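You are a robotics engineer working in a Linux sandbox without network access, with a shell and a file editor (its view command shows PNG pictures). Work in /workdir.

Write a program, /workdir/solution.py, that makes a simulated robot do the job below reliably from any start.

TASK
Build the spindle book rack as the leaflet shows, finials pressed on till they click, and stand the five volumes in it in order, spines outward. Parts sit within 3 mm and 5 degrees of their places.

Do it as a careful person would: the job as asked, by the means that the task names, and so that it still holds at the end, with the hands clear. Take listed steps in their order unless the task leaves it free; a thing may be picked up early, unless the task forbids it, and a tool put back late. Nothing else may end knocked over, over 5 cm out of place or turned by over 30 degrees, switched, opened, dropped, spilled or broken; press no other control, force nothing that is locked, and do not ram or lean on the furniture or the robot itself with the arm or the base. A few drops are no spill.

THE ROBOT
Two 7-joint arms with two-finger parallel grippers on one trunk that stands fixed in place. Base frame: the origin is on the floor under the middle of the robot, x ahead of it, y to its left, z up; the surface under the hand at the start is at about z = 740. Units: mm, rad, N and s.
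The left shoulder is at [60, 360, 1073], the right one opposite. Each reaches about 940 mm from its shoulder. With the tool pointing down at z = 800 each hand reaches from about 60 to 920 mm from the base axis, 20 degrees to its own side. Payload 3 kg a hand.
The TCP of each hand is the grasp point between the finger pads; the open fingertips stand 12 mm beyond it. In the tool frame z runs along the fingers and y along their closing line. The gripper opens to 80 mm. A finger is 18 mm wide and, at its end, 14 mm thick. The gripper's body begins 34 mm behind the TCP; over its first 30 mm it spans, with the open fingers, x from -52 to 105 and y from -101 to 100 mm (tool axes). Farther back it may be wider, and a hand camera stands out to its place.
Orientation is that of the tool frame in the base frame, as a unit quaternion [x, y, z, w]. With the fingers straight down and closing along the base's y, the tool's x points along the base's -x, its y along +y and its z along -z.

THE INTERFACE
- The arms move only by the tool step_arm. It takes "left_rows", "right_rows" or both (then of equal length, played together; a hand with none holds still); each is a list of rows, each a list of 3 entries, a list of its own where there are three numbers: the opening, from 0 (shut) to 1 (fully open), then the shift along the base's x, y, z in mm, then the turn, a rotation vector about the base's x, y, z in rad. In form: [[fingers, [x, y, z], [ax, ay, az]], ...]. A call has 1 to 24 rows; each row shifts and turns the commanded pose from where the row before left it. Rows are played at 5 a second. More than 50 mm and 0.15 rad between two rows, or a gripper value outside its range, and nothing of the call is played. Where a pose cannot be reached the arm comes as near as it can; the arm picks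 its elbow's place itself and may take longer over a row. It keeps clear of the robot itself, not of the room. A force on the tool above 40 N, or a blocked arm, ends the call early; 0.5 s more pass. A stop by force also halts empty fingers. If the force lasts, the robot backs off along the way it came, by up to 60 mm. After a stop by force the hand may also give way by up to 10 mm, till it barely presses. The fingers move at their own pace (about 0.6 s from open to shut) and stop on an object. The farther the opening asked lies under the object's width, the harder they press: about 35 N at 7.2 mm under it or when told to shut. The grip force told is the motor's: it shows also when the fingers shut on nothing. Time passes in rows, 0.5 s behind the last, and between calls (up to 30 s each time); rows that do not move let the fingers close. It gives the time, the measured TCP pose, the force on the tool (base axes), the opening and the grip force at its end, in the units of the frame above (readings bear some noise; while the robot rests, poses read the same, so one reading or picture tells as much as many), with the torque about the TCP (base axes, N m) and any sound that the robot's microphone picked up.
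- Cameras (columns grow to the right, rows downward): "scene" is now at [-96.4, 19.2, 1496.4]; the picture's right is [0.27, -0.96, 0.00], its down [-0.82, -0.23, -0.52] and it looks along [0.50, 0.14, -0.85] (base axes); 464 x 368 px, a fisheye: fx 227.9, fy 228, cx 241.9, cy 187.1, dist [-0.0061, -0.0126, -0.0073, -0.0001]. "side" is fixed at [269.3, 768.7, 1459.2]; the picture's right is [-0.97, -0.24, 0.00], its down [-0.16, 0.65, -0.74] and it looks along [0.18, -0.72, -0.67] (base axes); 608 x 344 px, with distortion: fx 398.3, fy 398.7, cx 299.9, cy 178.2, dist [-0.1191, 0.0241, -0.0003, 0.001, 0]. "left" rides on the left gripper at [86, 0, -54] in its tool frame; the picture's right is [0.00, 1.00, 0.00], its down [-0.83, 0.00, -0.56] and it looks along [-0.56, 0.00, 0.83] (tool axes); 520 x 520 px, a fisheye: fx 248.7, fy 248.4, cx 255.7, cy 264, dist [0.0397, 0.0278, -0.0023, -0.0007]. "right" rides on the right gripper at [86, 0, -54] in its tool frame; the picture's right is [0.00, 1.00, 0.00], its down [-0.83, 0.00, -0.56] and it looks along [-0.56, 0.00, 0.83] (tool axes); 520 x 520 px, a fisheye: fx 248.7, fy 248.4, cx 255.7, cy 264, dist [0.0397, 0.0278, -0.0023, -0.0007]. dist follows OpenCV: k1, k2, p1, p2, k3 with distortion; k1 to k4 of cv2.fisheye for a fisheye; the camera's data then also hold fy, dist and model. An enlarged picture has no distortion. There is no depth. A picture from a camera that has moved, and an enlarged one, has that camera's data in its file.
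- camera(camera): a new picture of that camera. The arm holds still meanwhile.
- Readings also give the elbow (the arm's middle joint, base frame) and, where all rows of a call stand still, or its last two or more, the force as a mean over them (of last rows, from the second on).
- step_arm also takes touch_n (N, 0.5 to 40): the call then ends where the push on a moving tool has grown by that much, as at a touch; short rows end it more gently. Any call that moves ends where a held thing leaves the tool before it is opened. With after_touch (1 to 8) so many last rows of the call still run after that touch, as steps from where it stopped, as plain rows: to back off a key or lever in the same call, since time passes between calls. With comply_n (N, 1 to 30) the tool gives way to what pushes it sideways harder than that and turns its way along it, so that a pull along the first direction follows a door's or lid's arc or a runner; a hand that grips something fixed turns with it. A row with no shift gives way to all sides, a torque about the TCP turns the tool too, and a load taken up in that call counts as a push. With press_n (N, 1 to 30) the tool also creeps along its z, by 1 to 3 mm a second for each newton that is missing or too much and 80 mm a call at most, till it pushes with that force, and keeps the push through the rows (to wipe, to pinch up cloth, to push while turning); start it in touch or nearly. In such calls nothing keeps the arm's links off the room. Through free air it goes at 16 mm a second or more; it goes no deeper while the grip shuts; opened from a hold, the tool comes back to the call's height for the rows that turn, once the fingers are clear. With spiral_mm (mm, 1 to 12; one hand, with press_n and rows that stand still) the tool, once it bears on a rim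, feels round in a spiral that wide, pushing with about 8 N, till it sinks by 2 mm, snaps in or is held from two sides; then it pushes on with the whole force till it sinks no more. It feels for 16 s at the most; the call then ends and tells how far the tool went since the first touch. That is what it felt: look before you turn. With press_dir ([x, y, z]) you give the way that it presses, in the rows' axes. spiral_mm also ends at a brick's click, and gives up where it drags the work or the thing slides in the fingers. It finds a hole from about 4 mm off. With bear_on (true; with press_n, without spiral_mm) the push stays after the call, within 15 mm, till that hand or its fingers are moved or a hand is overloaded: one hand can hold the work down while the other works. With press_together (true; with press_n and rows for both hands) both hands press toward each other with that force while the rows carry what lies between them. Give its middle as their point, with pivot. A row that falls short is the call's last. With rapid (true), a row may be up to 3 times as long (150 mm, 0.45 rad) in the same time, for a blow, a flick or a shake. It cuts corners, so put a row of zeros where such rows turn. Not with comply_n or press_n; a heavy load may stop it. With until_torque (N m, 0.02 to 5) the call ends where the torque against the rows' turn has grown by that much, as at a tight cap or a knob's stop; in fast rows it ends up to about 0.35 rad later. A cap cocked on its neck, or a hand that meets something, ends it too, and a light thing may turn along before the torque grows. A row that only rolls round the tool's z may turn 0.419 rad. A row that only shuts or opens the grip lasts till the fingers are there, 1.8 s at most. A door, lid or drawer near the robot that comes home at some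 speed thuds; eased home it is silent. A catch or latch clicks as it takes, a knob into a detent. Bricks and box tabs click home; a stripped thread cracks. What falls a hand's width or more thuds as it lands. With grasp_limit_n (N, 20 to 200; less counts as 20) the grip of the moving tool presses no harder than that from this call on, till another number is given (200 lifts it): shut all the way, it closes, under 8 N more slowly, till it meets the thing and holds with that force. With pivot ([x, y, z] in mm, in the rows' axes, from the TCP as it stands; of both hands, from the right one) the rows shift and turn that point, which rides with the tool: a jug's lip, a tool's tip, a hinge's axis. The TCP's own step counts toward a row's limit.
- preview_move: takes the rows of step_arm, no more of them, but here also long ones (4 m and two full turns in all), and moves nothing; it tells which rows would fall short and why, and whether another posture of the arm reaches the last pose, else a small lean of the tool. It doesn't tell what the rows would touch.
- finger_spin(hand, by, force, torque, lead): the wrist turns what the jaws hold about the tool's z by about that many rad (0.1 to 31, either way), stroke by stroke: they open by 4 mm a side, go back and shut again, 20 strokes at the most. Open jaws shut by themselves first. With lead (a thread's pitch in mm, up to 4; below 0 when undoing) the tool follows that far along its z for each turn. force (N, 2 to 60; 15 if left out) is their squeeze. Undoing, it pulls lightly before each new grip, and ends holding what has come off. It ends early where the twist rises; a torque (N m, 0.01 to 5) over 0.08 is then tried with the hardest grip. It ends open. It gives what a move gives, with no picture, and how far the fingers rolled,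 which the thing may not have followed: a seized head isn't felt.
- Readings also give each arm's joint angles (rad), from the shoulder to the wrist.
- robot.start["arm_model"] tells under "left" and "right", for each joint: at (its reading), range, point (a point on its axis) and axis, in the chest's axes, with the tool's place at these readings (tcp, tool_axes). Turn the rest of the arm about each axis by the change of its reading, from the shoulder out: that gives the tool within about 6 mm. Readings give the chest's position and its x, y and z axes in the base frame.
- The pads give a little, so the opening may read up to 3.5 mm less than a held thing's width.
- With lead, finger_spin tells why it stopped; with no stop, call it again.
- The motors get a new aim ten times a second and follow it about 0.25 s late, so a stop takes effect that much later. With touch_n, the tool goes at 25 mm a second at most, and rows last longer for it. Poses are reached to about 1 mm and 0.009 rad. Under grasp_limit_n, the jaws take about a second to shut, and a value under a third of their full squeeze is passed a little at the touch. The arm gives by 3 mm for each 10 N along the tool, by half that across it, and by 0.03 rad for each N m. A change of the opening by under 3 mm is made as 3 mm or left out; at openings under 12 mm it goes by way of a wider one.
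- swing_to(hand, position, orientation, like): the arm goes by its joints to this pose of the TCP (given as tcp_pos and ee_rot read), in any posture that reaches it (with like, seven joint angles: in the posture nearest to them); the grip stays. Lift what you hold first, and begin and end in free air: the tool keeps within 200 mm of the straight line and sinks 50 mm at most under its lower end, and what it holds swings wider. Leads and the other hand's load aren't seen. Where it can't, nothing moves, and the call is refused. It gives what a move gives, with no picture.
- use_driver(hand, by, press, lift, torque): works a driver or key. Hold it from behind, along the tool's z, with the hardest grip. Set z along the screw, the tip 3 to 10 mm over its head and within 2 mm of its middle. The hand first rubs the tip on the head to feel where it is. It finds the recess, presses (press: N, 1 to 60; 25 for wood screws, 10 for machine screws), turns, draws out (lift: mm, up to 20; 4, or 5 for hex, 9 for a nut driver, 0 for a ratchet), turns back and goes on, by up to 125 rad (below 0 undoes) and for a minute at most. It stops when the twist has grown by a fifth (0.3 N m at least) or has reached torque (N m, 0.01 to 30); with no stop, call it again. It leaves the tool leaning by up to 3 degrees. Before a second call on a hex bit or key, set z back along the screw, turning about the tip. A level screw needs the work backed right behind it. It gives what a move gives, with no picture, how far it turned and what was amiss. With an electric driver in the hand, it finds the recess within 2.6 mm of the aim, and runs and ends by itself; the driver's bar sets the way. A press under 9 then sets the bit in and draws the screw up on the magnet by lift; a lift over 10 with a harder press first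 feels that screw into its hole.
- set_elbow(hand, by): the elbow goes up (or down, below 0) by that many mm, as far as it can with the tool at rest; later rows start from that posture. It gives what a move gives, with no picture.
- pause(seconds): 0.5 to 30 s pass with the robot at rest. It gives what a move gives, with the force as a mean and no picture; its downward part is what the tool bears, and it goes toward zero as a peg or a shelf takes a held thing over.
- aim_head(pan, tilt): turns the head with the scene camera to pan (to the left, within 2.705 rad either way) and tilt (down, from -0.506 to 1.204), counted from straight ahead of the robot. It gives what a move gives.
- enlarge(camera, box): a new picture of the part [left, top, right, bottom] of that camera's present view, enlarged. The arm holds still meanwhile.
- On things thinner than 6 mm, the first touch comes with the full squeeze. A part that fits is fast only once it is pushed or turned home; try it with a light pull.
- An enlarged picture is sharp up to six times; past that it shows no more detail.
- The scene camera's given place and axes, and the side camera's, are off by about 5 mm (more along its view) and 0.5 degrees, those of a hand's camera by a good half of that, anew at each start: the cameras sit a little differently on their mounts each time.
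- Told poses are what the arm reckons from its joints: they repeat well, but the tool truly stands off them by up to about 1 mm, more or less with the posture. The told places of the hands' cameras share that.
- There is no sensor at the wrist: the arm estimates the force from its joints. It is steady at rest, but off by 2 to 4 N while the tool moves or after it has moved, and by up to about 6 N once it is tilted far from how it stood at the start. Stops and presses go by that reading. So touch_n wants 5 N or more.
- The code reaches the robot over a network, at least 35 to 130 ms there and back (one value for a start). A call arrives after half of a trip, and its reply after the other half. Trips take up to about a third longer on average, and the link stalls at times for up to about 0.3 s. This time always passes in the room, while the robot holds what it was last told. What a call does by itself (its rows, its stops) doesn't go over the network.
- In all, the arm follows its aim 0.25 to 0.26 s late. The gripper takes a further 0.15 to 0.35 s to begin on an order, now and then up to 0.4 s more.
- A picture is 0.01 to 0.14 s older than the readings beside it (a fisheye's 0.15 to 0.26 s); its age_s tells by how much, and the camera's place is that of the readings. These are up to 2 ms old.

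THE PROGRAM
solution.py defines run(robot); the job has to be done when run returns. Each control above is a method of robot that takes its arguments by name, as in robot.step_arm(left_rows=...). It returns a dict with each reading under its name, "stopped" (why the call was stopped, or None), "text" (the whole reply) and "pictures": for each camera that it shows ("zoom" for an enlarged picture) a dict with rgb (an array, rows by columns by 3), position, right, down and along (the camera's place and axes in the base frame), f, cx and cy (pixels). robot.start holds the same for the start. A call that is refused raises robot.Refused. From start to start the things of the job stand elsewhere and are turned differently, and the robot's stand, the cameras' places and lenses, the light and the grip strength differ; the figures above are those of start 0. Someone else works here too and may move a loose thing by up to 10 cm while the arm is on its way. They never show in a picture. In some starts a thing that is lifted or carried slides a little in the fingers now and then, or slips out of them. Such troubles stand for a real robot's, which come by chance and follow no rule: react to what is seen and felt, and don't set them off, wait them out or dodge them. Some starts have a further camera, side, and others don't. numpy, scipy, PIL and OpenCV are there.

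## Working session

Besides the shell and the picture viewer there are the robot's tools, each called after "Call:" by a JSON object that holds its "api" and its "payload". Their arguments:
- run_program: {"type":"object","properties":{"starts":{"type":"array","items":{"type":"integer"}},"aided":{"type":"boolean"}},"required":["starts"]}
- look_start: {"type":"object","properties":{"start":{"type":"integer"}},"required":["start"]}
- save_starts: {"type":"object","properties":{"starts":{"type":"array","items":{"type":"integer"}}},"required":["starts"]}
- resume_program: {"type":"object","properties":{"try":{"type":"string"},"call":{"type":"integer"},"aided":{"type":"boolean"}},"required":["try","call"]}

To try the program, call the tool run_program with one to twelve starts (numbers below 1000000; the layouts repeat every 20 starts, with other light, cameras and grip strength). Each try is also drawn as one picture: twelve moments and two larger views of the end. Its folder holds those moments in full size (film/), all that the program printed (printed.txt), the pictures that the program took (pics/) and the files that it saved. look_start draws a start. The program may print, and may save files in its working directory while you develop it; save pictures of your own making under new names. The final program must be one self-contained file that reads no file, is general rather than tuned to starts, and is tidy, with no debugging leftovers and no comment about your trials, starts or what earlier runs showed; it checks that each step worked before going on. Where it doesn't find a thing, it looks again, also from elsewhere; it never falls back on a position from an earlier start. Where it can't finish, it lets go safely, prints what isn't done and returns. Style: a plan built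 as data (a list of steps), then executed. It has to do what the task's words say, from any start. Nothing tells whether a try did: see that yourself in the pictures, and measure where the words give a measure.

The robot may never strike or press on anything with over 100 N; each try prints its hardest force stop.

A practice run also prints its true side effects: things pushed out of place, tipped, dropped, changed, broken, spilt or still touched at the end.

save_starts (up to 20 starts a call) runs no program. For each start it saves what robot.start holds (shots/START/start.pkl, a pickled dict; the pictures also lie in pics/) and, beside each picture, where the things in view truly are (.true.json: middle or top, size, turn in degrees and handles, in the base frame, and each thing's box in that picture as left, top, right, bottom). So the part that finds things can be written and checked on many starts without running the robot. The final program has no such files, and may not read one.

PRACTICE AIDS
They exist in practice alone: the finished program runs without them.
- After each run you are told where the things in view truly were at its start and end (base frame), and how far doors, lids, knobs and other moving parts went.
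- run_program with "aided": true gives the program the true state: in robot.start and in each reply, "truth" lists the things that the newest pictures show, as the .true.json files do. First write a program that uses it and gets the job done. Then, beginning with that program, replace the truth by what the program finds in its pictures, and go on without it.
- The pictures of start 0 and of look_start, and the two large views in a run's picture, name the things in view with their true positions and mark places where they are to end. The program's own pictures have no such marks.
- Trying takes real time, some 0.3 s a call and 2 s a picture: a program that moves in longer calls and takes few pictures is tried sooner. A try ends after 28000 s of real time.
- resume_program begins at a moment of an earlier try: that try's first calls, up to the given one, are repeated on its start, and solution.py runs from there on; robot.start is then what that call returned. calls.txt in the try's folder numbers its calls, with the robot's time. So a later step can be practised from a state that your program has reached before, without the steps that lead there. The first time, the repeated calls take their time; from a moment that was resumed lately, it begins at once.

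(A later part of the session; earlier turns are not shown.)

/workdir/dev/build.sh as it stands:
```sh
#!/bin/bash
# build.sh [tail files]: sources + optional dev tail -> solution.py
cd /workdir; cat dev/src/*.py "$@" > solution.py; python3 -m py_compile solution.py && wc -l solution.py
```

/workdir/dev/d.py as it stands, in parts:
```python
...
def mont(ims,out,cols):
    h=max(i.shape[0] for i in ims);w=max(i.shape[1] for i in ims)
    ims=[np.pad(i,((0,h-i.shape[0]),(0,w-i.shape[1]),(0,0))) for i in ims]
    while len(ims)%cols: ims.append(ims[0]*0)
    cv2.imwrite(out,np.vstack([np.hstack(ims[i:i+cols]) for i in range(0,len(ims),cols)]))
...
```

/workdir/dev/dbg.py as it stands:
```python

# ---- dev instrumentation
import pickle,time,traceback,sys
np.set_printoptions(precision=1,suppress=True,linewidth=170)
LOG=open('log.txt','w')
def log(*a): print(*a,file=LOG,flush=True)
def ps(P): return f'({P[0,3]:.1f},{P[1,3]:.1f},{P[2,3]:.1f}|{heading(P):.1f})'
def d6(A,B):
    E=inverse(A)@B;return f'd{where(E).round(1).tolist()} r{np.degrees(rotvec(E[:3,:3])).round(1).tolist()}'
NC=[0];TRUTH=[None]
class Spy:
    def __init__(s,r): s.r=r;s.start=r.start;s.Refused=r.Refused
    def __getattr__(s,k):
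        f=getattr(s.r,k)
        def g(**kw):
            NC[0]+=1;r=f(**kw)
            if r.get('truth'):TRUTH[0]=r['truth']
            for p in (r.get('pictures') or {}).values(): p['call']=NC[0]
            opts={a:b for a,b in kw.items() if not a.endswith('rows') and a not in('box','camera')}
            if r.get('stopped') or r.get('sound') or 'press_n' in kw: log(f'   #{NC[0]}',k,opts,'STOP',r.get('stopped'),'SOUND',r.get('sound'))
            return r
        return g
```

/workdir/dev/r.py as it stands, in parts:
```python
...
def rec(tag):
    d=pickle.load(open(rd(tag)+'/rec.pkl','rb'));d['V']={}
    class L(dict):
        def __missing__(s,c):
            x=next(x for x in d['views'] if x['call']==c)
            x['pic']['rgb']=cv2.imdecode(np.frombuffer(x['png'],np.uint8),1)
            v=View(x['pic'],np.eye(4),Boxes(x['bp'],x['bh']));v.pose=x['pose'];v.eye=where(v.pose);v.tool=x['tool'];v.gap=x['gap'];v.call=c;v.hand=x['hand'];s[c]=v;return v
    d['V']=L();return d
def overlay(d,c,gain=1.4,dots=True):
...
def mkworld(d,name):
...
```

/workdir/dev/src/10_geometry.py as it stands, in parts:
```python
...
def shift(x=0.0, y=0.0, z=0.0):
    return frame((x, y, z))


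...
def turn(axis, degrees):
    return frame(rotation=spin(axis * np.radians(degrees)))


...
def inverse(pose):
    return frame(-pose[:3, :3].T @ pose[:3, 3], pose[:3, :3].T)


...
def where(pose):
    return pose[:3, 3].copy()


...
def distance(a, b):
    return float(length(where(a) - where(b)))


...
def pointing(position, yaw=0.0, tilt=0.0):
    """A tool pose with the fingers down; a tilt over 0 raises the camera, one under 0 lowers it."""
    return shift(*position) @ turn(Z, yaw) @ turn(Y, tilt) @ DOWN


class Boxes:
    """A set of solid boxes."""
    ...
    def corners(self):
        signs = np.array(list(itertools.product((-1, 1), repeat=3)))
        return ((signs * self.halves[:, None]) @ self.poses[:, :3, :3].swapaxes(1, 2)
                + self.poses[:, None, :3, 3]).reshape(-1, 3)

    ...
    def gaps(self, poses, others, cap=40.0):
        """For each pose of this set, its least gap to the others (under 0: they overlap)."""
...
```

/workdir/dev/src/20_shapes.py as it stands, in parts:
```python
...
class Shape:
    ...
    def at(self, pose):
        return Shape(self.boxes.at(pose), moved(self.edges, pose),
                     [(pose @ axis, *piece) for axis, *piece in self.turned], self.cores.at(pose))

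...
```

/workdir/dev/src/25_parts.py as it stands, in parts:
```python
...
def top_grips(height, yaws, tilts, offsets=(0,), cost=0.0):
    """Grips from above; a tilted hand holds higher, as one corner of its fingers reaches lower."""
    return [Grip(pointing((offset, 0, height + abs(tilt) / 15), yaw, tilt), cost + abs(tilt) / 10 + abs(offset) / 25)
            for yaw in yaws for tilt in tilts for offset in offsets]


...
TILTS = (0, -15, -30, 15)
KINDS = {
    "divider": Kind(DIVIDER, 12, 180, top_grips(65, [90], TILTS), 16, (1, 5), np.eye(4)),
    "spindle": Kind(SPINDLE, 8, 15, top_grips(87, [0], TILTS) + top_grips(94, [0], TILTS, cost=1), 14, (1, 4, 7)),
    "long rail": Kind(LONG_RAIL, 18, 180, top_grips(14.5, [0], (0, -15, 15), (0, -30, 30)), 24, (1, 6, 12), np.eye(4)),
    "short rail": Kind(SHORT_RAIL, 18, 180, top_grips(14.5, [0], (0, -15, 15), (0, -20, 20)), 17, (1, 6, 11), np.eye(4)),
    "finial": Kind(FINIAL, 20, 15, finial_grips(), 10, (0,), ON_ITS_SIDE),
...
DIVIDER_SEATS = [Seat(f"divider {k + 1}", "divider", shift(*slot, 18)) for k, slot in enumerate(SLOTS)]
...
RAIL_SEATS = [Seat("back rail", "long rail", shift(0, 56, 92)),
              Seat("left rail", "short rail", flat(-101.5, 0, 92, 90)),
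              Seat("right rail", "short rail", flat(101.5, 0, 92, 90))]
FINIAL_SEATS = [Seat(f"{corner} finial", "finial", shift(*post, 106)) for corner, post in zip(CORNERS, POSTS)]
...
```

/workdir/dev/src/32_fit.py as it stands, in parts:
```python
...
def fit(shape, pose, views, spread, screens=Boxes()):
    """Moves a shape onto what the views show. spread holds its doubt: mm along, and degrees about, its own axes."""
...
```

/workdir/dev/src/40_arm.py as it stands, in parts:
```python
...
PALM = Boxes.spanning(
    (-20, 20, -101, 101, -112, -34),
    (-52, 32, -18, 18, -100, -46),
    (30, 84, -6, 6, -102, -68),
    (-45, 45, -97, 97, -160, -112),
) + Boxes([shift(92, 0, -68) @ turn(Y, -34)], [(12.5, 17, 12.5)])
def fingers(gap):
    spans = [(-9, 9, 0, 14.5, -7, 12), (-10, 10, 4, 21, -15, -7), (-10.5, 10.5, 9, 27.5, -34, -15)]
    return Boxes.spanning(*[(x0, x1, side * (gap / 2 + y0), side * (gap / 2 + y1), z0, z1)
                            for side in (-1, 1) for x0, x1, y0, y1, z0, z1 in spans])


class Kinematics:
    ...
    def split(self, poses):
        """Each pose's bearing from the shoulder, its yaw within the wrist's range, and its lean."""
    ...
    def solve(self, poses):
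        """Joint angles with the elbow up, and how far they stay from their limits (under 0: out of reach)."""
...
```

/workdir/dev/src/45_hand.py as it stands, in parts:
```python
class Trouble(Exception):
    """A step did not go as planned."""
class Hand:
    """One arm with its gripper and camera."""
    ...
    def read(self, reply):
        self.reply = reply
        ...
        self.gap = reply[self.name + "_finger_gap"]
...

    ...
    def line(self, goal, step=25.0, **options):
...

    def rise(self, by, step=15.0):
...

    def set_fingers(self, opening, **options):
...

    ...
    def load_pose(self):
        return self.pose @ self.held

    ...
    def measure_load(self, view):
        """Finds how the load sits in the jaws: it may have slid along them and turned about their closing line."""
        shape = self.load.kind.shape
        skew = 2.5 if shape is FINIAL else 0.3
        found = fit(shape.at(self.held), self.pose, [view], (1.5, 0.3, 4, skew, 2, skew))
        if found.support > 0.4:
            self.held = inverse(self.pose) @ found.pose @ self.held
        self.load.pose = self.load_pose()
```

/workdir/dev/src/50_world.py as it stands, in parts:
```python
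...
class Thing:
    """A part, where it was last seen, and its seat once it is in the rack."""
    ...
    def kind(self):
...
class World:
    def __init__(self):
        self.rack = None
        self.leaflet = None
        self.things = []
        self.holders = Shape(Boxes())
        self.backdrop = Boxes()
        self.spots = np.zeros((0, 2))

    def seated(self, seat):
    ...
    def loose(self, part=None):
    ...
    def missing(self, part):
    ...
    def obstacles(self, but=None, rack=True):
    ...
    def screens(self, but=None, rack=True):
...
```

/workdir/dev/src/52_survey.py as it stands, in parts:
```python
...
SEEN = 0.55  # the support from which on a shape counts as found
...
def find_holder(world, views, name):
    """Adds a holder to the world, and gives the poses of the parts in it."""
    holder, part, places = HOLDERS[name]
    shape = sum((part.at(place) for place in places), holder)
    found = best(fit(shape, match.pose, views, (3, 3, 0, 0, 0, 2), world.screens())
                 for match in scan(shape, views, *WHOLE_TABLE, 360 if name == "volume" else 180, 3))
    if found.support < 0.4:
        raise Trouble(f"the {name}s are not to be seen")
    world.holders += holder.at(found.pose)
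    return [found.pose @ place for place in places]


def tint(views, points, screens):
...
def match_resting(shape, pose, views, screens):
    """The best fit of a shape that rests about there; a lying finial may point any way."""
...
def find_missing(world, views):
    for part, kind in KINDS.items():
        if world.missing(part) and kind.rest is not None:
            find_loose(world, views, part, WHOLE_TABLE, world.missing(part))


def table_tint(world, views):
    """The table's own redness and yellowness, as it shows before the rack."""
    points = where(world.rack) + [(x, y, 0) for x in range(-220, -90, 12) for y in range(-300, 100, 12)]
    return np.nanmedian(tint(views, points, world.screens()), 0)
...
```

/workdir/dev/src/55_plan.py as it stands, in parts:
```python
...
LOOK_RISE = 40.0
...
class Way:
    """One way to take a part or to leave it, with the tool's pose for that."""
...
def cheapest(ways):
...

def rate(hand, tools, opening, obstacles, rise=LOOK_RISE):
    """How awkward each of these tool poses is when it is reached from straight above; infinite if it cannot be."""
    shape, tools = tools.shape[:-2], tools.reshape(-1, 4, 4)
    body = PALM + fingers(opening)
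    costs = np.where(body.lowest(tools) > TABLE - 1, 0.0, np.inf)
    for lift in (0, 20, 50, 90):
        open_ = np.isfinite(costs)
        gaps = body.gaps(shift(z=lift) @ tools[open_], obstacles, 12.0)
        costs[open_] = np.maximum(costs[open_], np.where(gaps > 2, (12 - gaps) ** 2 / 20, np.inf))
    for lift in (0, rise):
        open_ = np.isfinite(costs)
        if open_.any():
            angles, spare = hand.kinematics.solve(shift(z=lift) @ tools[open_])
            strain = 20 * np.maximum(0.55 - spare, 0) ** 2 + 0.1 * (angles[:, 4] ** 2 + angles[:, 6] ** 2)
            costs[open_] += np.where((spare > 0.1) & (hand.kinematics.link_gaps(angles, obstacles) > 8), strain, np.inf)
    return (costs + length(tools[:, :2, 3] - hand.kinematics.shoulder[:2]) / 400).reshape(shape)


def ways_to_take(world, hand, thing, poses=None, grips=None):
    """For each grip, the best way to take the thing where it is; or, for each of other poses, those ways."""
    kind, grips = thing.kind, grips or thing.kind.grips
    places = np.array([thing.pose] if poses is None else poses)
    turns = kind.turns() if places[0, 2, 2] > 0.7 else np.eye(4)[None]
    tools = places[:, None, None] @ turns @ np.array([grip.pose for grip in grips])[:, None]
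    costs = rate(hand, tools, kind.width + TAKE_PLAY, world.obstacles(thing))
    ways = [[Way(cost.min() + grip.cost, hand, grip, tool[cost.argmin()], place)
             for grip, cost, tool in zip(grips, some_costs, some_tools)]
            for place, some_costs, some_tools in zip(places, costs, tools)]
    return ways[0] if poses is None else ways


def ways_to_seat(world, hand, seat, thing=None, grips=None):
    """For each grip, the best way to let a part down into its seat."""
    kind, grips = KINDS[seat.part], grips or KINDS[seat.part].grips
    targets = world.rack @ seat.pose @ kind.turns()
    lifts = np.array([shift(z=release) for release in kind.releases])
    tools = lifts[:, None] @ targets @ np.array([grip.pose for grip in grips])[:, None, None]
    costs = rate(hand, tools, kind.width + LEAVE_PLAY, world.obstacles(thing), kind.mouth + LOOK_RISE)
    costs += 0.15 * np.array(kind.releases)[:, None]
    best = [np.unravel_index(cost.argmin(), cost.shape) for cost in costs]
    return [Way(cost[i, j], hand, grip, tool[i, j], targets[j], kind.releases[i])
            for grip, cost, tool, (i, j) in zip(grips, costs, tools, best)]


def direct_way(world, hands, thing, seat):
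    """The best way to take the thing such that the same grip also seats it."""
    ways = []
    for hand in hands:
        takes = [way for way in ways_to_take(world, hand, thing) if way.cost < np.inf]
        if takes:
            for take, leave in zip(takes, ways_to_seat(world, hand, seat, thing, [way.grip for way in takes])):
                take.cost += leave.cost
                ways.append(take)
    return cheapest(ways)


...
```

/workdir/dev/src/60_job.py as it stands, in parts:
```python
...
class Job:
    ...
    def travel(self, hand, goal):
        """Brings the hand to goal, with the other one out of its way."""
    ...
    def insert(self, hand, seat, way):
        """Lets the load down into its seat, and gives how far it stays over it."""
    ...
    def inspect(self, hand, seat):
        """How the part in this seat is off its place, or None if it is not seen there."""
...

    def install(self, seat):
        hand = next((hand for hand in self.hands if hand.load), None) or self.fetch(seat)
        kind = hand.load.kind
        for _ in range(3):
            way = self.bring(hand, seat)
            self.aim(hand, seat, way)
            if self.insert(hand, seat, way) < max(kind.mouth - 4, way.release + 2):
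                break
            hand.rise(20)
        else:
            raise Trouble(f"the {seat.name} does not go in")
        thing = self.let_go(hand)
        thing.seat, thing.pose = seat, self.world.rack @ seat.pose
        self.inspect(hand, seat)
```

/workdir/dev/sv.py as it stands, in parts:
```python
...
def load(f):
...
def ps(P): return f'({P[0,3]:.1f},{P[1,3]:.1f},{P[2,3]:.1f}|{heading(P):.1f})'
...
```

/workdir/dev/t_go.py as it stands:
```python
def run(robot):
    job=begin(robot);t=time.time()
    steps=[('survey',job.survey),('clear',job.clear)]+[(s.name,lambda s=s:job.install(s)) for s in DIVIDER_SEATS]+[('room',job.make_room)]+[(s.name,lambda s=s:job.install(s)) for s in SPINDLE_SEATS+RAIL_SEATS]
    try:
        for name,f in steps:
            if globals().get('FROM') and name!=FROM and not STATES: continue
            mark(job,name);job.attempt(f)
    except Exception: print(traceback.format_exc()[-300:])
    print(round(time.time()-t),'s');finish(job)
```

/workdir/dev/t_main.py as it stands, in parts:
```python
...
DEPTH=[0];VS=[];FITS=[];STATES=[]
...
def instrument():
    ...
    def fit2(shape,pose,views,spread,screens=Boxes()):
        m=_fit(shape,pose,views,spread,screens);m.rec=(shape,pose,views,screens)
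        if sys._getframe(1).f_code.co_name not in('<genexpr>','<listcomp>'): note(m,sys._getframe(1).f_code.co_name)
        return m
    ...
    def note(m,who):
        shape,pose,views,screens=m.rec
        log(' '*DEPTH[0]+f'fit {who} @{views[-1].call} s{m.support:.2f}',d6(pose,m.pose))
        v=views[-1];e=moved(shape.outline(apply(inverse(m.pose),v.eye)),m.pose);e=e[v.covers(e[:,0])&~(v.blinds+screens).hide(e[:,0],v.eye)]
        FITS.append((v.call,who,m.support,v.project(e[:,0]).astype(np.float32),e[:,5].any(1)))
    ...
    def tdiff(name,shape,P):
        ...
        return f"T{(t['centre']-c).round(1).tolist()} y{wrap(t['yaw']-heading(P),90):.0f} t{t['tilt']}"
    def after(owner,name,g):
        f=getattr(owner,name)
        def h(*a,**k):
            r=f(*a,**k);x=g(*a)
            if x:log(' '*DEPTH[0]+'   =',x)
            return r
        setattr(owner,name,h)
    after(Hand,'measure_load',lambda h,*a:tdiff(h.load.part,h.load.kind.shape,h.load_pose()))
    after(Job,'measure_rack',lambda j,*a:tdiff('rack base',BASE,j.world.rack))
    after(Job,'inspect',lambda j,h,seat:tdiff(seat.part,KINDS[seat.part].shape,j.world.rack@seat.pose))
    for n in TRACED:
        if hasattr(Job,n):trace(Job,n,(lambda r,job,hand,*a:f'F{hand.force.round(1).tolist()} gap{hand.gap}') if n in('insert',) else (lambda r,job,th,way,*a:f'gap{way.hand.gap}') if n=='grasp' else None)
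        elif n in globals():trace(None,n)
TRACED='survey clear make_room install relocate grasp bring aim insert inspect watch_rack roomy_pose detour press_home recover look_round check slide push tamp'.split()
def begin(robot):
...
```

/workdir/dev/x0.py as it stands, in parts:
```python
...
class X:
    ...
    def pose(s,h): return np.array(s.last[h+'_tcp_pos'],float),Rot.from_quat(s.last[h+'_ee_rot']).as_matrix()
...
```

```bash
cd /workdir; sed -n '/install/,$p' runs/016_start42/log.txt | head -75 | cut -c1-170
```

```text
#59 install divider 1
 #59 grasp divider(673.7,-48.2,746.0|92.8) Way[left c7.3 [674.0, -48.0, 811.0] yaw3 lean[0.0, 0.0] rel0.0]
  fit match_resting @64 s0.73 d[0.7, -0.5, 0.5] r[0.0, 0.0, -0.0]
  -> None gap11.5 
 #68 bring left divider 1
  fit measure_load @70 s0.25 d[-0.8, 0.2, 3.8] r[0.2, -1.4, 0.1]
     = T[0.6, 0.8, -16.4] y-1 t1
  #70 watch_rack left
   fit measure_rack @71 s0.83 d[0.7, -0.0, -0.2] r[0.0, 0.0, -0.1]
      = T[1.0, 1.5, 0.2] y-0 t0
   -> True  
  -> Way[left c2.2 [718.0, 193.0, 824.0] yaw0 lean[0.0, -0.0] rel1]  
 #71 aim left divider 1 Way[left c2.2 [718.0, 193.0, 824.0] yaw0 lean[0.0, -0.0] rel1]
  fit measure_load @74 s0.42 d[2.0, 0.2, 6.1] r[-0.0, 2.9, 0.0]
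     = T[4.3, 0.8, -9.8] y0 t1
  fit measure_rack @74 s0.85 d[-0.8, 0.3, 0.3] r[0.0, 0.0, -0.0]
     = T[0.8, 0.7, -0.1] y-0 t0
  fit measure_load @76 s0.62 d[-1.3, -0.2, 9.7] r[0.1, -2.7, -0.2]
     = T[1.4, 0.5, 0.1] y-0 t3
  fit measure_rack @76 s0.84 d[-0.2, -0.1, -0.4] r[0.0, 0.0, 0.0]
     = T[0.9, 0.5, 0.3] y-0 t0
  fit measure_load @78 s0.58 d[-0.2, -0.2, -0.0] r[-0.0, 0.3, 0.1]
     = T[1.3, 0.6, 0.4] y-1 t1
  fit measure_rack @78 s0.86 d[0.2, 0.2, 0.0] r[0.0, 0.0, 0.0]
     = T[0.7, 0.7, 0.2] y-0 t0
 #78 insert left divider 1 Way[left c2.2 [718.0, 193.0, 824.0] yaw0 lean[0.0, -0.0] rel1]
  -> 1.27 F[2.5, -1.3, 0.5] gap11.2 
 #82 inspect left divider 1
  fit measure_rack @83 s0.66 d[-0.1, -0.0, 0.2] r[0.0, 0.0, -0.1]
     = T[0.8, 0.7, -0.0] y-0 t0
  fit inspect @83 s0.52 d[0.2, 0.0, 1.1] r[0.0, -0.8, 0.8]
     = T[0.8, 0.9, -0.0] y-0 t0
#83 install divider 2
 #83 grasp divider(676.1,-96.2,746.0|92.8) Way[left c11.0 [676.0, -96.0, 811.0] yaw3 lean[0.0, 0.0] rel0.0]
  fit match_resting @87 s0.83 d[2.0, -0.3, 0.7] r[0.0, 0.0, 0.2]
  -> None gap11.5 
 #91 bring left divider 2
  fit measure_load @93 s0.53 d[0.2, -0.2, 0.3] r[-0.4, 1.3, 0.1]
     = T[0.4, 0.4, -0.6] y-0 t1
  #93 watch_rack left
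   fit measure_rack @94 s0.80 d[0.5, -0.2, 0.1] r[0.0, 0.0, 0.0]
      = T[1.0, 1.2, -0.1] y-0 t0
   -> True  
  -> Way[left c5.7 [718.0, 154.0, 824.0] yaw-0 lean[0.0, 0.0] rel1]  
 #94 aim left divider 2 Way[left c5.7 [718.0, 154.0, 824.0] yaw-0 lean[0.0, 0.0] rel1]
  fit measure_load @97 s0.62 d[0.6, -0.0, 0.0] r[0.2, 0.1, -0.2]
     = T[0.9, 0.9, -0.8] y-0 t1
  fit measure_rack @97 s0.73 d[-0.3, 0.0, -0.0] r[0.0, 0.0, 0.0]
     = T[1.0, 0.9, -0.1] y-0 t0
  fit measure_load @99 s0.63 d[0.3, -0.0, -0.2] r[0.1, -0.2, -0.0]
     = T[1.0, 0.6, -0.1] y-0 t1
  fit measure_rack @99 s0.73 d[-0.1, -0.3, -0.2] r[0.0, 0.0, -0.1]
     = T[1.3, 0.8, 0.1] y-0 t0
 #99 insert left divider 2 Way[left c5.7 [718.0, 154.0, 824.0] yaw-0 lean[0.0, 0.0] rel1]
  -> 1.44 F[0.3, -0.3, 1.3] gap11.5 
 #103 inspect left divider 2
  fit measure_rack @104 s0.66 d[0.2, 0.0, 0.3] r[0.0, 0.0, 0.1]
     = T[1.2, 1.0, -0.2] y-0 t0
  fit inspect @104 s0.57 d[-0.8, -0.6, 0.2] r[0.1, 0.6, -0.8]
     = T[1.2, 0.4, -0.2] y-0 t0
  -> (-0.8,-0.6,0.2|-0.8)  
#104 install divider 3
 #104 grasp divider(678.5,-144.1,746.0|92.8) Way[left c17.5 [678.0, -144.0, 811.0] yaw3 lean[0.0, 0.0] rel0.0]
  fit match_resting @108 s0.82 d[2.8, -0.4, 0.5] r[0.0, 0.0, 0.4]
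  -> None gap11.5 
 #112 bring left divider 3
  !! there is no free way
 !! there is no free way
#112 recover
#112 install divider 3
 #112 bring left divider 3
  !! there is no free way
 !! there is no free way
#112 recover
#112 install divider 3
```

```bash
cd /workdir; cat > tmp/t5.py <<'E'
import sys,time,json;sys.path.insert(0,'/workdir/dev')
from r import *
d=rec('016_start42');W,hands=mkworld(d,'divider 3');seat=DIVIDER_SEATS[2]
for h in hands:
  for th in W.loose('divider'):
    print(h.name,ps(th.pose),[round(float(w.cost),1) for w in ways_to_take(W,h,th)],[round(float(w.cost),1) for w in ways_to_seat(W,h,seat,th)])
h=hands[1];th=max(W.loose('divider'),key=lambda t:t.pose[1,3])
for g in th.kind.grips:
    T=th.pose@turn(Z,180)@g.pose
    a,s=h.kinematics.solve(np.array([T,shift(z=140)@T]));print(ps(T),a,s,(PALM+fingers(26)).gaps(T,W.obstacles(th)))
h=hands[0]
for g in th.kind.grips:
    T=W.rack@seat.pose@g.pose
    a,s=h.kinematics.solve(np.array([T,shift(z=140)@T]));print(ps(T),a,s,(PALM+fingers(18)).gaps(T,W.obstacles(th)))
mont([overlay(d,70),overlay(d,74),overlay(d,83)],'tmp/o.png',3)
E
python3 tmp/t5.py
```

```text
right (680.9,-192.0,746.0|92.8) [4.8, inf, inf, inf] [inf, 6.8, 7.0, 7.8]
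right (678.5,-144.1,746.0|92.8) [4.9, inf, inf, inf] [inf, 6.8, 7.0, 7.8]
left (680.9,-192.0,746.0|92.8) [inf, inf, inf, inf] [5.8, 6.2, 6.7, 6.2]
left (678.5,-144.1,746.0|92.8) [11.6, inf, inf, inf] [5.8, 6.2, 6.7, 6.2]
(678.5,-144.1,811.0|-177.2) [[ 0.68  1.24 -0.    0.75 -0.    1.15  0.73]
 [ 0.68  1.08 -0.    0.69 -0.    1.38  0.73]] [0.13 0.07] [4.]
(678.5,-144.1,812.0|-177.2) [[ 0.72  1.05 -0.02  1.16 -0.24  0.76  0.92]
 [ 0.72  0.84 -0.01  1.17 -0.21  0.96  0.87]] [0.54 0.55] [1.77]
(678.5,-144.1,813.0|-177.2) [[ 0.75  0.99 -0.06  1.32 -0.64  0.54  1.29]
 [ 0.75  0.75 -0.03  1.38 -0.54  0.7   1.15]] [0.7  0.76] [1.5]
(678.5,-144.1,812.0|-177.2) [[0.63 1.42 0.05 0.62 0.12 1.67 0.69]
 [0.51 1.73 0.27 0.62 1.91 3.07 2.08]] [-1. -1.] [1.77]
(717.8,114.4,823.2|-179.9) [[ 0.62  1.36  0.    0.62 -0.    1.29  0.62]
 [ 0.62  1.25  0.    0.62 -0.    1.55  0.62]] [-1. -1.] [3.2]
(717.8,114.4,824.2|-179.9) [[ 0.66  1.07 -0.02  1.08 -0.2   0.79  0.78]
 [ 0.66  0.87 -0.01  1.08 -0.18  0.99  0.74]] [0.46 0.46] [1.77]
(717.8,114.4,825.2|-179.9) [[ 0.68  1.   -0.05  1.29 -0.58  0.5   1.13]
 [ 0.69  0.76 -0.03  1.34 -0.48  0.67  0.99]] [0.67 0.72] [-1.26]
(717.8,114.4,824.2|-179.9) [[0.56 1.73 0.48 0.62 2.53 2.83 2.08]
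 [0.15 1.22 0.84 1.58 2.86 1.78 2.08]] [-1. -1.] [1.77]
```

View /workdir/tmp/o.png

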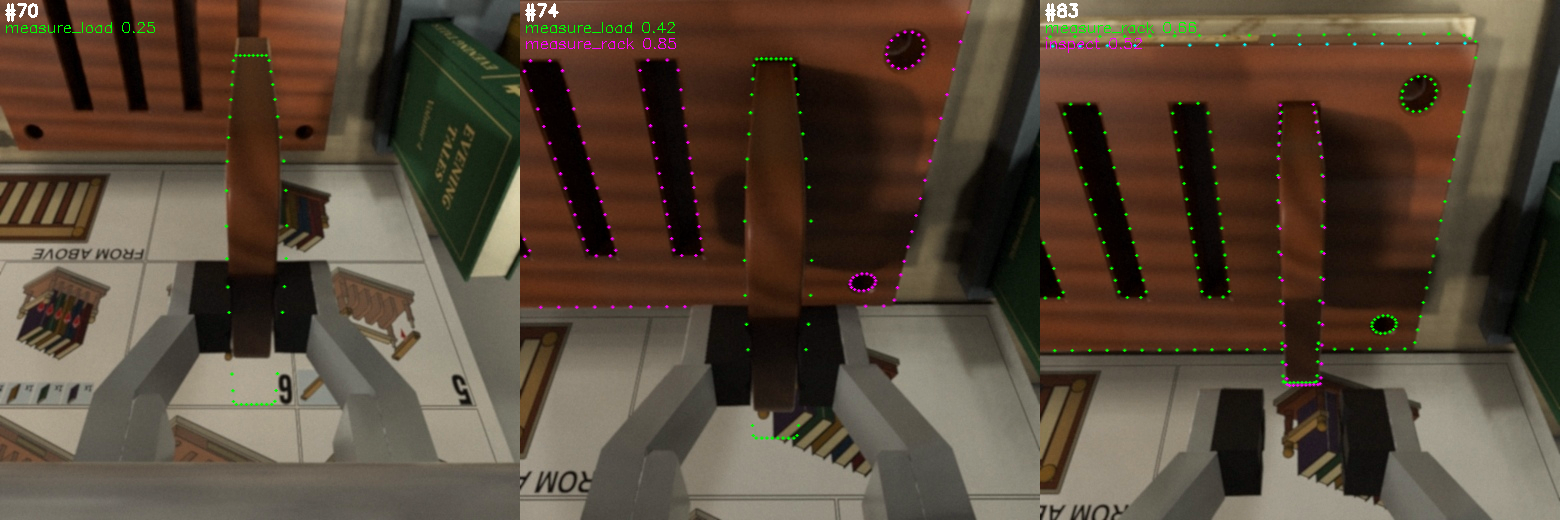

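```bash
cd /workdir; python3 - <<'E'
p='dev/src/45_hand.py';s=open(p).read()
s=s.replace('''        found = fit(shape.at(self.held), self.pose, [view], (1.5, 0.3, 4, skew, 2, skew))
''','''        down = -self.pose[2, :3] * (1, 0, 1)
        matches = [fit(shape.at(self.held), self.pose @ shift(*slide * down), [view], (1.5, 0.3, 2.5, skew, 2, skew))
                   for slide in (0, 6, 12, 18)]
        found = max(matches, key=lambda match: match.support - distance(match.pose, self.pose) / 200)
''')
open(p,'w').write(s)
p='dev/src/25_parts.py';s=open(p).read()
s=s.replace('top_grips(65, [90], TILTS)','top_grips(65, [90], TILTS) + top_grips(70, [90], TILTS, cost=1)')
open(p,'w').write(s)
p='dev/src/55_plan.py';s=open(p).read()
s=s.replace("def rate(hand, tools, opening, obstacles, rise=LOOK_RISE):","def rate(hand, tools, opening, obstacles):")
s=s.replace("for lift in (0, rise):","for lift in (0, 140):")
s=s.replace("world.obstacles(thing), kind.mouth + LOOK_RISE)","world.obstacles(thing))")
s=s.replace('''def direct_way''','''def way_to_press(world, hands, thing):
    """The best way to set the shut fingers on the top of a thing."""
    top = [*where(thing.pose)[:2], thing.kind.shape.boxes.at(thing.pose).corners()[:, 2].max()]
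    slants = [(yaw, tilt) for yaw in range(0, 360, 15) for tilt in (0, -10, -20)]
    tools = np.array([pointing(top, *slant) @ shift(z=-12) for slant in slants])
    return cheapest(Way(cost - tilt / 3, hand, tool=tool) for hand in hands
                    for cost, tool, (_, tilt) in zip(rate(hand, tools, 0, world.obstacles(thing)), tools, slants))


def direct_way''')
open(p,'w').write(s)
p='dev/src/60_job.py';s=open(p).read()
s=s.replace('''    def install(self''','''    def press(self, seat, force):
        """Presses a part home with the shut fingers, and gives whether it clicked."""
        world, thing = self.world, self.world.seated(seat)
        way = way_to_press(world, self.hands, thing)
        if way.cost == np.inf:
            raise Trouble(f"there is no room to press on the {seat.name}")
        hand, tool = way.hand, inverse(world.rack) @ way.tool
        hand.set_fingers(0)
        self.travel(hand, shift(z=LOOK_RISE) @ way.tool)
        self.inspect(hand, seat)
        hand.line(shift(z=12) @ world.rack @ tool)
        hand.line(shift(z=-14) @ world.rack @ tool, 1.5, touch_n=force)
        log('   pressed',hand.force,(hand.pose[2,3]-way.tool[2,3]).round(1),hand.reply['text'][-300:])
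        hand.rise(LOOK_RISE)
        self.inspect(hand, seat)

    def install(self''')
s+='''        if seat in FINIAL_SEATS:
            self.press(seat, 32)
'''
open(p,'w').write(s)
p='dev/t_go.py';s=open(p).read()
s=s.replace("SPINDLE_SEATS+RAIL_SEATS","SEATS[4:]")
open(p,'w').write(s)
p='dev/t_main.py';s=open(p).read()
s=s.replace("TRACED='survey","TRACED='press survey")
s=s.replace("    after(Hand,'measure_load',lambda h,*a:tdiff(","""    _ml=Hand.measure_load
    def ml(h,v):
        old=h.held;_ml(h,v);shape=h.load.kind.shape
        m=_fit(shape,h.load_pose(),[v],(.01,)*6);m.rec=(shape,h.pose@old,[v],Boxes());note(m,'load')
    Hand.measure_load=ml
    after(Hand,'measure_load',lambda h,*a:tdiff(""")
s=s.replace("not in('<genexpr>','<listcomp>')","not in('<genexpr>','<listcomp>','measure_load')")
s=s.replace("log(' '*DEPTH[0]+f'fit {who}","log(' '*DEPTH[0]+f'{who[-7:]}")
s=s.replace("if x:log(' '*DEPTH[0]+'   =',x)","if x:LOG.seek(LOG.tell()-1);log('',x)")
open(p,'w').write(s)
E
dev/build.sh dev/dbg.py dev/t_main.py dev/t_go.py
```

```text
1707 solution.py
```

Call:
{"api": "run_program", "payload": {"starts": [42], "aided": true}}

```text
start 42: the program ran to its end; ended at 532 s after 283 calls; force stops 0; side effects: none; picture: runs/017_start42/film.png
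truly, at the start (base frame, mm): rack base middle [727.0, 135.0, 757.0], turned -90.0 degrees; spindle middle [795.0, -60.0, 796.0], turned 0.0 degrees; spindle middle [795.0, -110.0, 796.0], turned 0.0 degrees; spindle middle [795.0, -160.0, 796.0], turned 0.0 degrees; spindle middle [795.0, -210.0, 796.0], turned 0.0 degrees; long rail middle [506.0, -25.0, 747.0], turned 89.0 degrees; short rail middle [494.0, 235.0, 747.0], turned 8.0 degrees; short rail middle [457.0, -10.0, 747.0], turned -179.0 degrees; divider middle [675.0, -48.0, 784.0], turned -87.0 degrees; divider middle [678.0, -96.0, 784.0], turned -87.0 degrees; divider middle [680.0, -144.0, 784.0], turned -87.0 degrees; divider middle [682.0, -192.0, 784.0], turned -87.0 degrees; red volume middle [746.0, 451.0, 817.0], turned -86.0 degrees; blue volume middle [617.0, 344.0, 817.0], turned -86.0 degrees; yellow volume middle [750.0, 385.0, 817.0], turned -86.0 degrees; green volume middle [754.0, 319.0, 817.0], turned -86.0 degrees
truly, at the end (base frame, mm): rack base middle [727.0, 135.0, 757.0], turned -90.0 degrees; spindle middle [795.0, -60.0, 796.0], turned 0.0 degrees; spindle middle [795.0, -110.0, 796.0], turned 0.0 degrees; spindle middle [795.0, -160.0, 796.0], turned 0.0 degrees; spindle middle [795.0, -210.0, 796.0], turned 0.0 degrees; long rail middle [506.0, -25.0, 747.0], turned 89.0 degrees; short rail middle [494.0, 235.0, 747.0], turned 8.0 degrees; short rail middle [457.0, -10.0, 747.0], turned -179.0 degrees; divider middle [675.0, -48.0, 784.0], turned -87.0 degrees; divider middle [720.0, 194.0, 796.0], turned -90.0 degrees; divider middle [719.0, 154.0, 796.0], turned -90.0 degrees; divider middle [720.0, 115.0, 796.0], turned -90.0 degrees; red volume middle [746.0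, 451.0, 817.0], turned -86.0 degrees; blue volume middle [617.0, 344.0, 817.0], turned -86.0 degrees; yellow volume middle [750.0, 385.0, 817.0], turned -86.0 degrees; green volume middle [754.0, 319.0, 817.0], turned -86.0 degrees
 next((hand for hand in self.hands if hand.load), None) or self.fetch(seat)
                                                                     ~~~~~~~~~~^^^^^^
  File "solution.py", line 1484, in fetch
    raise Trouble(f"no {seat.part} is to be seen")
<run_path>.Trouble: no divider is to be seen

244 s
```

```bash
cd /workdir; sed -n '/install/,$p' runs/017_start42/log.txt | grep -v -E 'watch_rack|-> True|aim |^ *\#.* insert|bring' | head -70 | cut -c1-150
```

```text
#59 install divider 1
 #59 grasp divider(674.0,-48.7,746.0|92.8) Way[left c5.9 [674.0, -49.0, 816.0] yaw3 lean[0.0, 0.0] rel0.0]
  resting @65 s0.71 d[-1.5, -0.0, 0.0] r[0.0, 0.0, 0.1]
  -> None gap11.2 
   #70 step_arm {} STOP stopped in row 5 (left hand): the held thing left the tool; the commanded pose is now the measured one SOUND None
  !! the left arm did not get there (stopped in row 5 (left hand): the held thing left the tool; the commanded pose is now the measured one)
 !! the left arm did not get there (stopped in row 5 (left hand): the held thing left the tool; the commanded pose is now the measured one)
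#70 recover
 #71 look_round
  resting @96 s0.71 d[0.1, 0.5, -1.2] r[0.0, 0.0, -0.9]
  resting @96 s0.68 d[-0.2, -0.0, -0.7] r[0.0, 0.0, -0.3]
  resting @96 s0.68 d[-0.4, -0.0, -0.7] r[0.0, 0.0, -0.1]
  resting @96 s0.62 d[0.1, 0.1, -0.8] r[0.0, 0.0, 0.0]
  resting @96 s0.64 d[-0.1, 0.1, -0.7] r[0.0, 0.0, 0.0]
  resting @96 s0.63 d[-0.3, -0.2, -0.5] r[0.0, 0.0, 0.0]
  resting @96 s0.65 d[-0.4, 0.0, -0.1] r[0.0, 0.0, 0.0]
  resting @96 s0.82 d[-0.9, -0.4, 0.4] r[0.0, 0.0, 0.6]
  resting @96 s0.70 d[-3.1, 0.0, 0.2] r[0.0, 0.0, 0.7]
  resting @96 s0.83 d[-1.0, -0.0, 0.5] r[0.0, 0.0, 0.2]
  resting @96 s0.77 d[0.1, 0.2, 0.3] r[0.0, 0.0, 0.5]
  resting @96 s0.75 d[-0.8, -0.1, 1.1] r[0.0, 0.0, -0.0]
  resting @96 s0.82 d[0.1, 0.3, -0.3] r[0.0, 0.0, -0.0]
  resting @96 s0.85 d[0.1, 0.7, -0.2] r[0.0, 0.0, -0.0]
  resting @96 s0.79 d[0.2, 0.4, -0.2] r[0.0, 0.0, 0.1]
  resting @96 s0.72 d[0.4, 0.9, -0.4] r[0.0, 0.0, -29.9]
  resting @96 s0.67 d[1.7, 0.0, -0.8] r[0.0, 0.0, 24.2]
  resting @96 s0.66 d[0.1, 0.5, -0.8] r[0.0, 0.0, -1.1]
  resting @96 s0.66 d[-0.1, -0.4, -0.3] r[0.0, 0.0, 1.2]
#96 install divider 1
 #96 grasp divider(675.9,-96.6,745.3|92.7) Way[left c6.2 [676.0, -97.0, 815.0] yaw3 lean[0.0, 0.0] rel0.0]
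  resting @100 s0.72 d[-1.4, 0.0, 0.1] r[0.0, 0.0, 0.2]
  -> None gap11.5 
  load @106 s0.52 d[-0.1, -2.7, 0.7] r[-0.9, -0.1, 0.0] T[0.8, 0.1, 0.3] y-0 t0
   re_rack @107 s0.82 d[0.6, 0.0, 0.0] r[0.0, 0.0, -0.0] T[1.2, 1.5, -0.0] y-0 t0
  -> Way[left c2.2 [718.0, 193.0, 828.0] yaw0 lean[0.0, 0.0] rel1]  
  load @110 s0.59 d[0.3, 0.0, 0.4] r[-0.1, -0.2, 0.2] T[1.2, 0.2, -0.6] y-0 t1
  re_rack @110 s0.84 d[-0.9, 0.6, 0.2] r[0.0, 0.0, 0.0] T[0.6, 0.5, -0.2] y-0 t0
  load @112 s0.61 d[0.1, 0.2, 0.1] r[0.0, 0.0, 0.2] T[1.3, 0.4, -0.5] y-1 t1
  re_rack @112 s0.84 d[-0.0, -0.2, -0.3] r[0.0, 0.0, -0.1] T[0.8, 0.5, 0.0] y-0 t0
  -> 1.06 F[2.3, 0.6, 0.6] gap11.5 
 #116 inspect left divider 1
  re_rack @117 s0.65 d[0.2, -0.1, 0.4] r[0.0, 0.0, -0.2] T[1.1, 0.7, -0.4] y0 t0
  inspect @117 s0.55 d[0.4, 0.1, 1.5] r[-0.1, -0.7, 0.6] T[2.0, 0.9, -0.4] y0 t0
#117 install divider 2
 #117 grasp divider(678.5,-144.6,745.3|92.5) Way[left c11.4 [678.0, -145.0, 816.0] yaw3 lean[0.0, -15.0] rel0.0]
  resting @121 s0.84 d[-0.3, 0.0, 0.6] r[0.0, 0.0, 0.4]
  -> None gap11.5 
  load @127 s0.48 d[-0.4, -0.8, 0.2] r[-0.1, 0.0, 0.3] T[1.3, 0.5, -0.4] y-0 t0
   re_rack @128 s0.73 d[0.7, 0.1, -0.6] r[0.0, 0.0, 0.2] T[0.9, 1.4, 0.2] y-0 t0
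  -> Way[left c5.7 [717.0, 154.0, 829.0] yaw0 lean[0.0, -15.0] rel1]  
  load @131 s0.68 d[0.4, 0.2, -0.2] r[0.5, -0.2, -0.0] T[0.5, 0.2, -0.3] y-0 t0
  re_rack @131 s0.72 d[-0.5, 0.0, -0.5] r[0.0, 0.0, -0.0] T[0.9, 1.0, 0.7] y-0 t0
  load @133 s0.75 d[-0.0, 0.5, 0.3] r[0.4, -0.1, 0.1] T[1.3, 0.1, -0.3] y-0 t0
  re_rack @133 s0.69 d[-0.2, -0.3, 0.3] r[0.0, 0.0, -0.1] T[1.2, 0.8, 0.4] y-0 t0
  -> 1.51 F[-0.7, 1.9, 0.8] gap11.5 
 #137 inspect left divider 2
  re_rack @138 s0.70 d[0.0, 0.4, -0.1] r[0.0, 0.0, 0.1] T[0.8, 0.8, 0.5] y-0 t0
  inspect @138 s0.64 d[-0.5, 0.0, -0.4] r[0.2, 0.4, -0.5] T[0.8, 0.2, 0.5] y-0 t0
  -> (-0.5,0.0,-0.4|-0.5)  
#138 install divider 3
 #138 grasp divider(681.2,-192.0,744.8|92.0) Way[right c10.0 [681.0, -192.0, 811.0] yaw2 lean[0.0, -15.0] rel0.0]
  resting @143 s0.87 d[1.5, 0.3, 1.0] r[0.0, 0.0, 1.0]
  -> None gap11.5 
  load @149 s0.63 d[-0.3, 0.7, 0.3] r[0.1, 0.1, 0.2] T[0.9, -0.3, -0.1] y-0 t0
   re_rack @150 s0.76 d[0.6, -0.6, 0.1] r[0.0, 0.0, 0.2] T[1.4, 1.4, 0.4] y-0 t0
  -> Way[right c7.1 [718.0, 115.0, 828.0] yaw0 lean[-0.0, -15.0] rel5]  
  load @153 s0.69 d[0.4, -0.2, -0.4] r[-0.7, -0.2, -0.1] T[0.7, 0.2, 0.7] y-0 t0
  re_rack @153 s0.75 d[-1.0, 0.3, 0.4] r[0.0, 0.0, -0.1] T[1.0, 0.4, 0.0] y-0 t0
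  load @155 s0.70 d[-0.1, -0.2, 0.0] r[-0.1, -0.0, 0.1] T[0.2, -0.5, 0.1] y0 t1
  re_rack @155 s0.77 d[-0.1, 0.2, -0.4] r[0.0, 0.0, 0.1] T[0.8, 0.3, 0.4] y-0 t0grep: warning: stray \ before #
```

```bash
cd /workdir; python3 - <<'E'
p='dev/src/52_survey.py';s=open(p).read()
s=s.replace('''    world.holders += holder.at(found.pose)
    return [found.pose @ place for place in places]
''','''    world.holders += holder.at(found.pose)
    world.places[name] = [found.pose @ place for place in places]
    return world.places[name]
''')
s=s.replace('''    for part, kind in KINDS.items():
        if world.missing(part) and kind.rest is not None:
''','''    for part, kind in KINDS.items():
        for place in world.places.get(part.split()[-1], ()):
            if world.missing(part) and all(distance(thing.pose, place) > 10 for thing in world.things):
                found = match_resting(kind.shape, place, views, world.screens())
                if found.support > SEEN:
                    world.things.append(Thing(part, found.pose))
        if world.missing(part) and kind.rest is not None:
''')
open(p,'w').write(s)
p='dev/src/50_world.py';s=open(p).read()
s=s.replace('''        self.backdrop = Boxes()
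''','''        self.places = {}  # where parts stand in each holder
        self.backdrop = Boxes()
''')
open(p,'w').write(s)
p='dev/t_main.py';s=open(p).read()
s=s.replace("""        log(' '*DEPTH[0]+f'{who[-7:]}""","""        if len(views)<3: log(' '*DEPTH[0]+f'{who[-7:]}""")
open(p,'w').write(s)
E
cat > dev/lg.sh <<'E'
#!/bin/bash
# lg.sh RUN FROMPATTERN [lines] : condensed log
sed -n "/$2/,\$p" /workdir/runs/$1*/log.txt | grep -v -E 'watch_rack|-> True| aim | insert | bring | inspect [lr]' | sed 's/; the commanded pose.*SOUND/ SOUND/; s/the force on the tool changed by as much as was asked/TOUCH/' | head -${3:-60} | cut -c1-${4:-160}
E
cat > dev/sm.sh <<'E'
#!/bin/bash
# sm.sh RUN : troubles and stops with the step they came in
for d in /workdir/runs/$1*; do echo "== $(basename $d) $(tail -1 $d/printed.txt | cut -c1-80)"; awk '/^#[0-9]+ [a-z_]+/{step=$0} /!!/{m=$0; sub(/^ */,"",m); if(m!=last||step!=ls)print substr(step,1,40) " | " substr(m,1,120); last=m; ls=step}' $d/log.txt | head -${2:-12}; done
E
chmod +x dev/*.sh; dev/build.sh dev/dbg.py dev/t_main.py dev/t_go.py
```

```text
1714 solution.py
```

Call:
{"api": "run_program", "payload": {"starts": [44,51,41], "aided": true}}

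```text
start 44: the program ran to its end; ended at 251 s after 145 calls; force stops 0; side effects: none; picture: runs/018_start44/film.png
truly, at the start (base frame, mm): rack base middle [531.0, 10.0, 757.0], turned -86.0 degrees; spindle middle [597.0, -169.0, 796.0], turned -6.0 degrees; spindle middle [592.0, -219.0, 796.0], turned -6.0 degrees; spindle middle [587.0, -268.0, 796.0], turned -6.0 degrees; spindle middle [582.0, -318.0, 796.0], turned -6.0 degrees; long rail middle [408.0, 46.0, 747.0], turned -85.0 degrees; short rail middle [321.0, 140.0, 747.0], turned 169.0 degrees; short rail middle [302.0, -346.0, 747.0], turned -7.0 degrees; divider middle [459.0, -204.0, 784.0], turned -90.0 degrees; divider middle [459.0, -252.0, 784.0], turned -90.0 degrees; divider middle [459.0, -300.0, 784.0], turned -90.0 degrees; divider middle [459.0, -348.0, 784.0], turned -90.0 degrees; red volume middle [557.0, 336.0, 817.0], turned -89.0 degrees; blue volume middle [424.0, 234.0, 817.0], turned -89.0 degrees; yellow volume middle [559.0, 270.0, 817.0], turned -89.0 degrees; green volume middle [561.0, 204.0, 817.0], turned -89.0 degrees
truly, at the end (base frame, mm): rack base middle [531.0, 10.0, 757.0], turned -86.0 degrees; spindle middle [597.0, -169.0, 796.0], turned -6.0 degrees; spindle middle [592.0, -219.0, 796.0], turned -6.0 degrees; spindle middle [587.0, -268.0, 796.0], turned -6.0 degrees; spindle middle [582.0, -318.0, 796.0], turned -6.0 degrees; long rail middle [499.0, -520.0, 747.0], turned 150.0 degrees; short rail middle [321.0, 140.0, 747.0], turned 169.0 degrees; short rail middle [302.0, -346.0, 747.0], turned -7.0 degrees; divider middle [519.0, 69.0, 796.0], turned -86.0 degrees; divider middle [522.0, 30.0, 796.0], turned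 -86.0 degrees; divider middle [524.0, -10.0, 796.0], turned -86.0 degrees; divider middle [527.0, -50.0, 796.0], turned -86.0 degrees; red volume middle [557.0, 336.0, 817.0], turned -89.0 degrees; blue volume middle [424.0, 234.0, 817.0], turned -89.0 degrees; yellow volume middle [559.0, 270.0, 817.0], turned -89.0 degrees; green volume middle [561.0, 204.0, 817.0], turned -89.0 degrees
e "solution.py", line 1362, in attempt
    return step(*arguments)
  File "solution.py", line 1639, in g
    try: r=f(*a,**k)
           ~^^^^^^^^
  File "solution.py", line 1464, in make_room
    raise Trouble("the rack cannot be taken hold of")
<run_path>.Trouble: the rack cannot be taken hold of

146 s

start 51: the program ran to its end; ended at 275 s after 177 calls; force stops 0; side effects: none; picture: runs/018_start51/film.png
truly, at the start (base frame, mm): rack base middle [766.0, 12.0, 757.0], turned -95.0 degrees; spindle middle [845.0, -160.0, 796.0], turned 0.0 degrees; spindle middle [845.0, -210.0, 796.0], turned 0.0 degrees; spindle middle [845.0, -260.0, 796.0], turned 0.0 degrees; spindle middle [845.0, -310.0, 796.0], turned 0.0 degrees; long rail middle [634.0, -32.0, 747.0], turned -98.0 degrees; short rail middle [569.0, -101.0, 747.0], turned 179.0 degrees; short rail middle [506.0, 39.0, 747.0], turned -175.0 degrees; divider middle [740.0, -169.0, 784.0], turned -86.0 degrees; divider middle [744.0, -216.0, 784.0], turned -86.0 degrees; divider middle [747.0, -264.0, 784.0], turned -86.0 degrees; divider middle [750.0, -312.0, 784.0], turned -86.0 degrees; red volume middle [813.0, 331.0, 817.0], turned -90.0 degrees; blue volume middle [677.0, 232.0, 817.0], turned -90.0 degrees; yellow volume middle [813.0, 265.0, 817.0], turned -90.0 degrees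; green volume middle [813.0, 199.0, 817.0], turned -90.0 degrees
truly, at the end (base frame, mm): rack base middle [766.0, 12.0, 757.0], turned -95.0 degrees; spindle middle [845.0, -160.0, 796.0], turned 0.0 degrees; spindle middle [845.0, -210.0, 796.0], turned 0.0 degrees; spindle middle [845.0, -260.0, 796.0], turned 0.0 degrees; spindle middle [845.0, -310.0, 796.0], turned 0.0 degrees; long rail middle [652.0, -490.0, 747.0], turned -180.0 degrees; short rail middle [569.0, -101.0, 747.0], turned 179.0 degrees; short rail middle [506.0, 39.0, 747.0], turned -175.0 degrees; divider middle [754.0, -47.0, 796.0], turned -95.0 degrees; divider middle [757.0, -7.0, 796.0], turned -95.0 degrees; divider middle [760.0, 32.0, 796.0], turned -95.0 degrees; divider middle [764.0, 72.0, 796.0], turned -95.0 degrees; red volume middle [813.0, 331.0, 817.0], turned -90.0 degrees; blue volume middle [677.0, 232.0, 817.0], turned -90.0 degrees; yellow volume middle [813.0, 265.0, 817.0], turned -90.0 degrees; green volume middle [813.0, 199.0, 817.0], turned -90.0 degrees
e "solution.py", line 1362, in attempt
    return step(*arguments)
  File "solution.py", line 1639, in g
    try: r=f(*a,**k)
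           ~^^^^^^^^
  File "solution.py", line 1464, in make_room
    raise Trouble("the rack cannot be taken hold of")
<run_path>.Trouble: the rack cannot be taken hold of

166 s

start 41: the program ran to its end; ended at 58 s after 42 calls; force stops 0; side effects: none; picture: runs/018_start41/film.png
truly, at the start (base frame, mm): rack base middle [510.0, 18.0, 757.0], turned 86.0 degrees; spindle middle [595.0, -164.0, 796.0], turned -4.0 degrees; spindle middle [592.0, -214.0, 796.0], turned -4.0 degrees; spindle middle [588.0, -264.0, 796.0], turned -4.0 degrees; spindle middle [585.0, -314.0, 796.0], turned -4.0 degrees; long rail middle [352.0, 43.0, 747.0], turned -87.0 degrees; short rail middle [288.0, -11.0, 747.0], turned -14.0 degrees; short rail middle [322.0, -290.0, 747.0], turned 176.0 degrees; divider middle [485.0, -163.0, 784.0], turned -90.0 degrees; divider middle [485.0, -211.0, 784.0], turned -90.0 degrees; divider middle [485.0, -259.0, 784.0], turned -90.0 degrees; divider middle [485.0, -307.0, 784.0], turned -90.0 degrees; red volume middle [553.0, 338.0, 817.0], turned -98.0 degrees; blue volume middle [405.0, 259.0, 817.0], turned -98.0 degrees; yellow volume middle [544.0, 273.0, 817.0], turned -98.0 degrees; green volume middle [535.0, 207.0, 817.0], turned -98.0 degrees
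truly, at the end (base frame, mm): rack base middle [510.0, 18.0, 757.0], turned 86.0 degrees; spindle middle [595.0, -164.0, 796.0], turned -4.0 degrees; spindle middle [592.0, -214.0, 796.0], turned -4.0 degrees; spindle middle [588.0, -264.0, 796.0], turned -4.0 degrees; spindle middle [585.0, -314.0, 796.0], turned -4.0 degrees; long rail middle [352.0, 43.0, 747.0], turned -87.0 degrees; short rail middle [288.0, -11.0, 747.0], turned -14.0 degrees; short rail middle [322.0, -290.0, 747.0], turned 176.0 degrees; divider middle [485.0, -163.0, 784.0], turned -90.0 degrees; divider middle [485.0, -211.0, 784.0], turned -90.0 degrees; divider middle [485.0, -259.0, 784.0], turned -90.0 degrees; divider middle [485.0, -307.0, 784.0], turned -90.0 degrees; red volume middle [553.0, 338.0, 817.0], turned -98.0 degrees; blue volume middle [405.0, 259.0, 817.0], turned -98.0 degrees; yellow volume middle [544.0, 273.0, 817.0], turned -98.0 degrees; green volume middle [535.0, 207.0, 817.0], turned -98.0 degrees
elf.relocate(thing, later, seat)
    ~~~~~~~~~~~~~^^^^^^^^^^^^^^^^^^^^
  File "solution.py", line 1639, in g
    try: r=f(*a,**k)
           ~^^^^^^^^
  File "solution.py", line 1417, in relocate
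    raise Trouble(f"the {thing.part} cannot be got at")
<run_path>.Trouble: the finial cannot be got at

64 s
```

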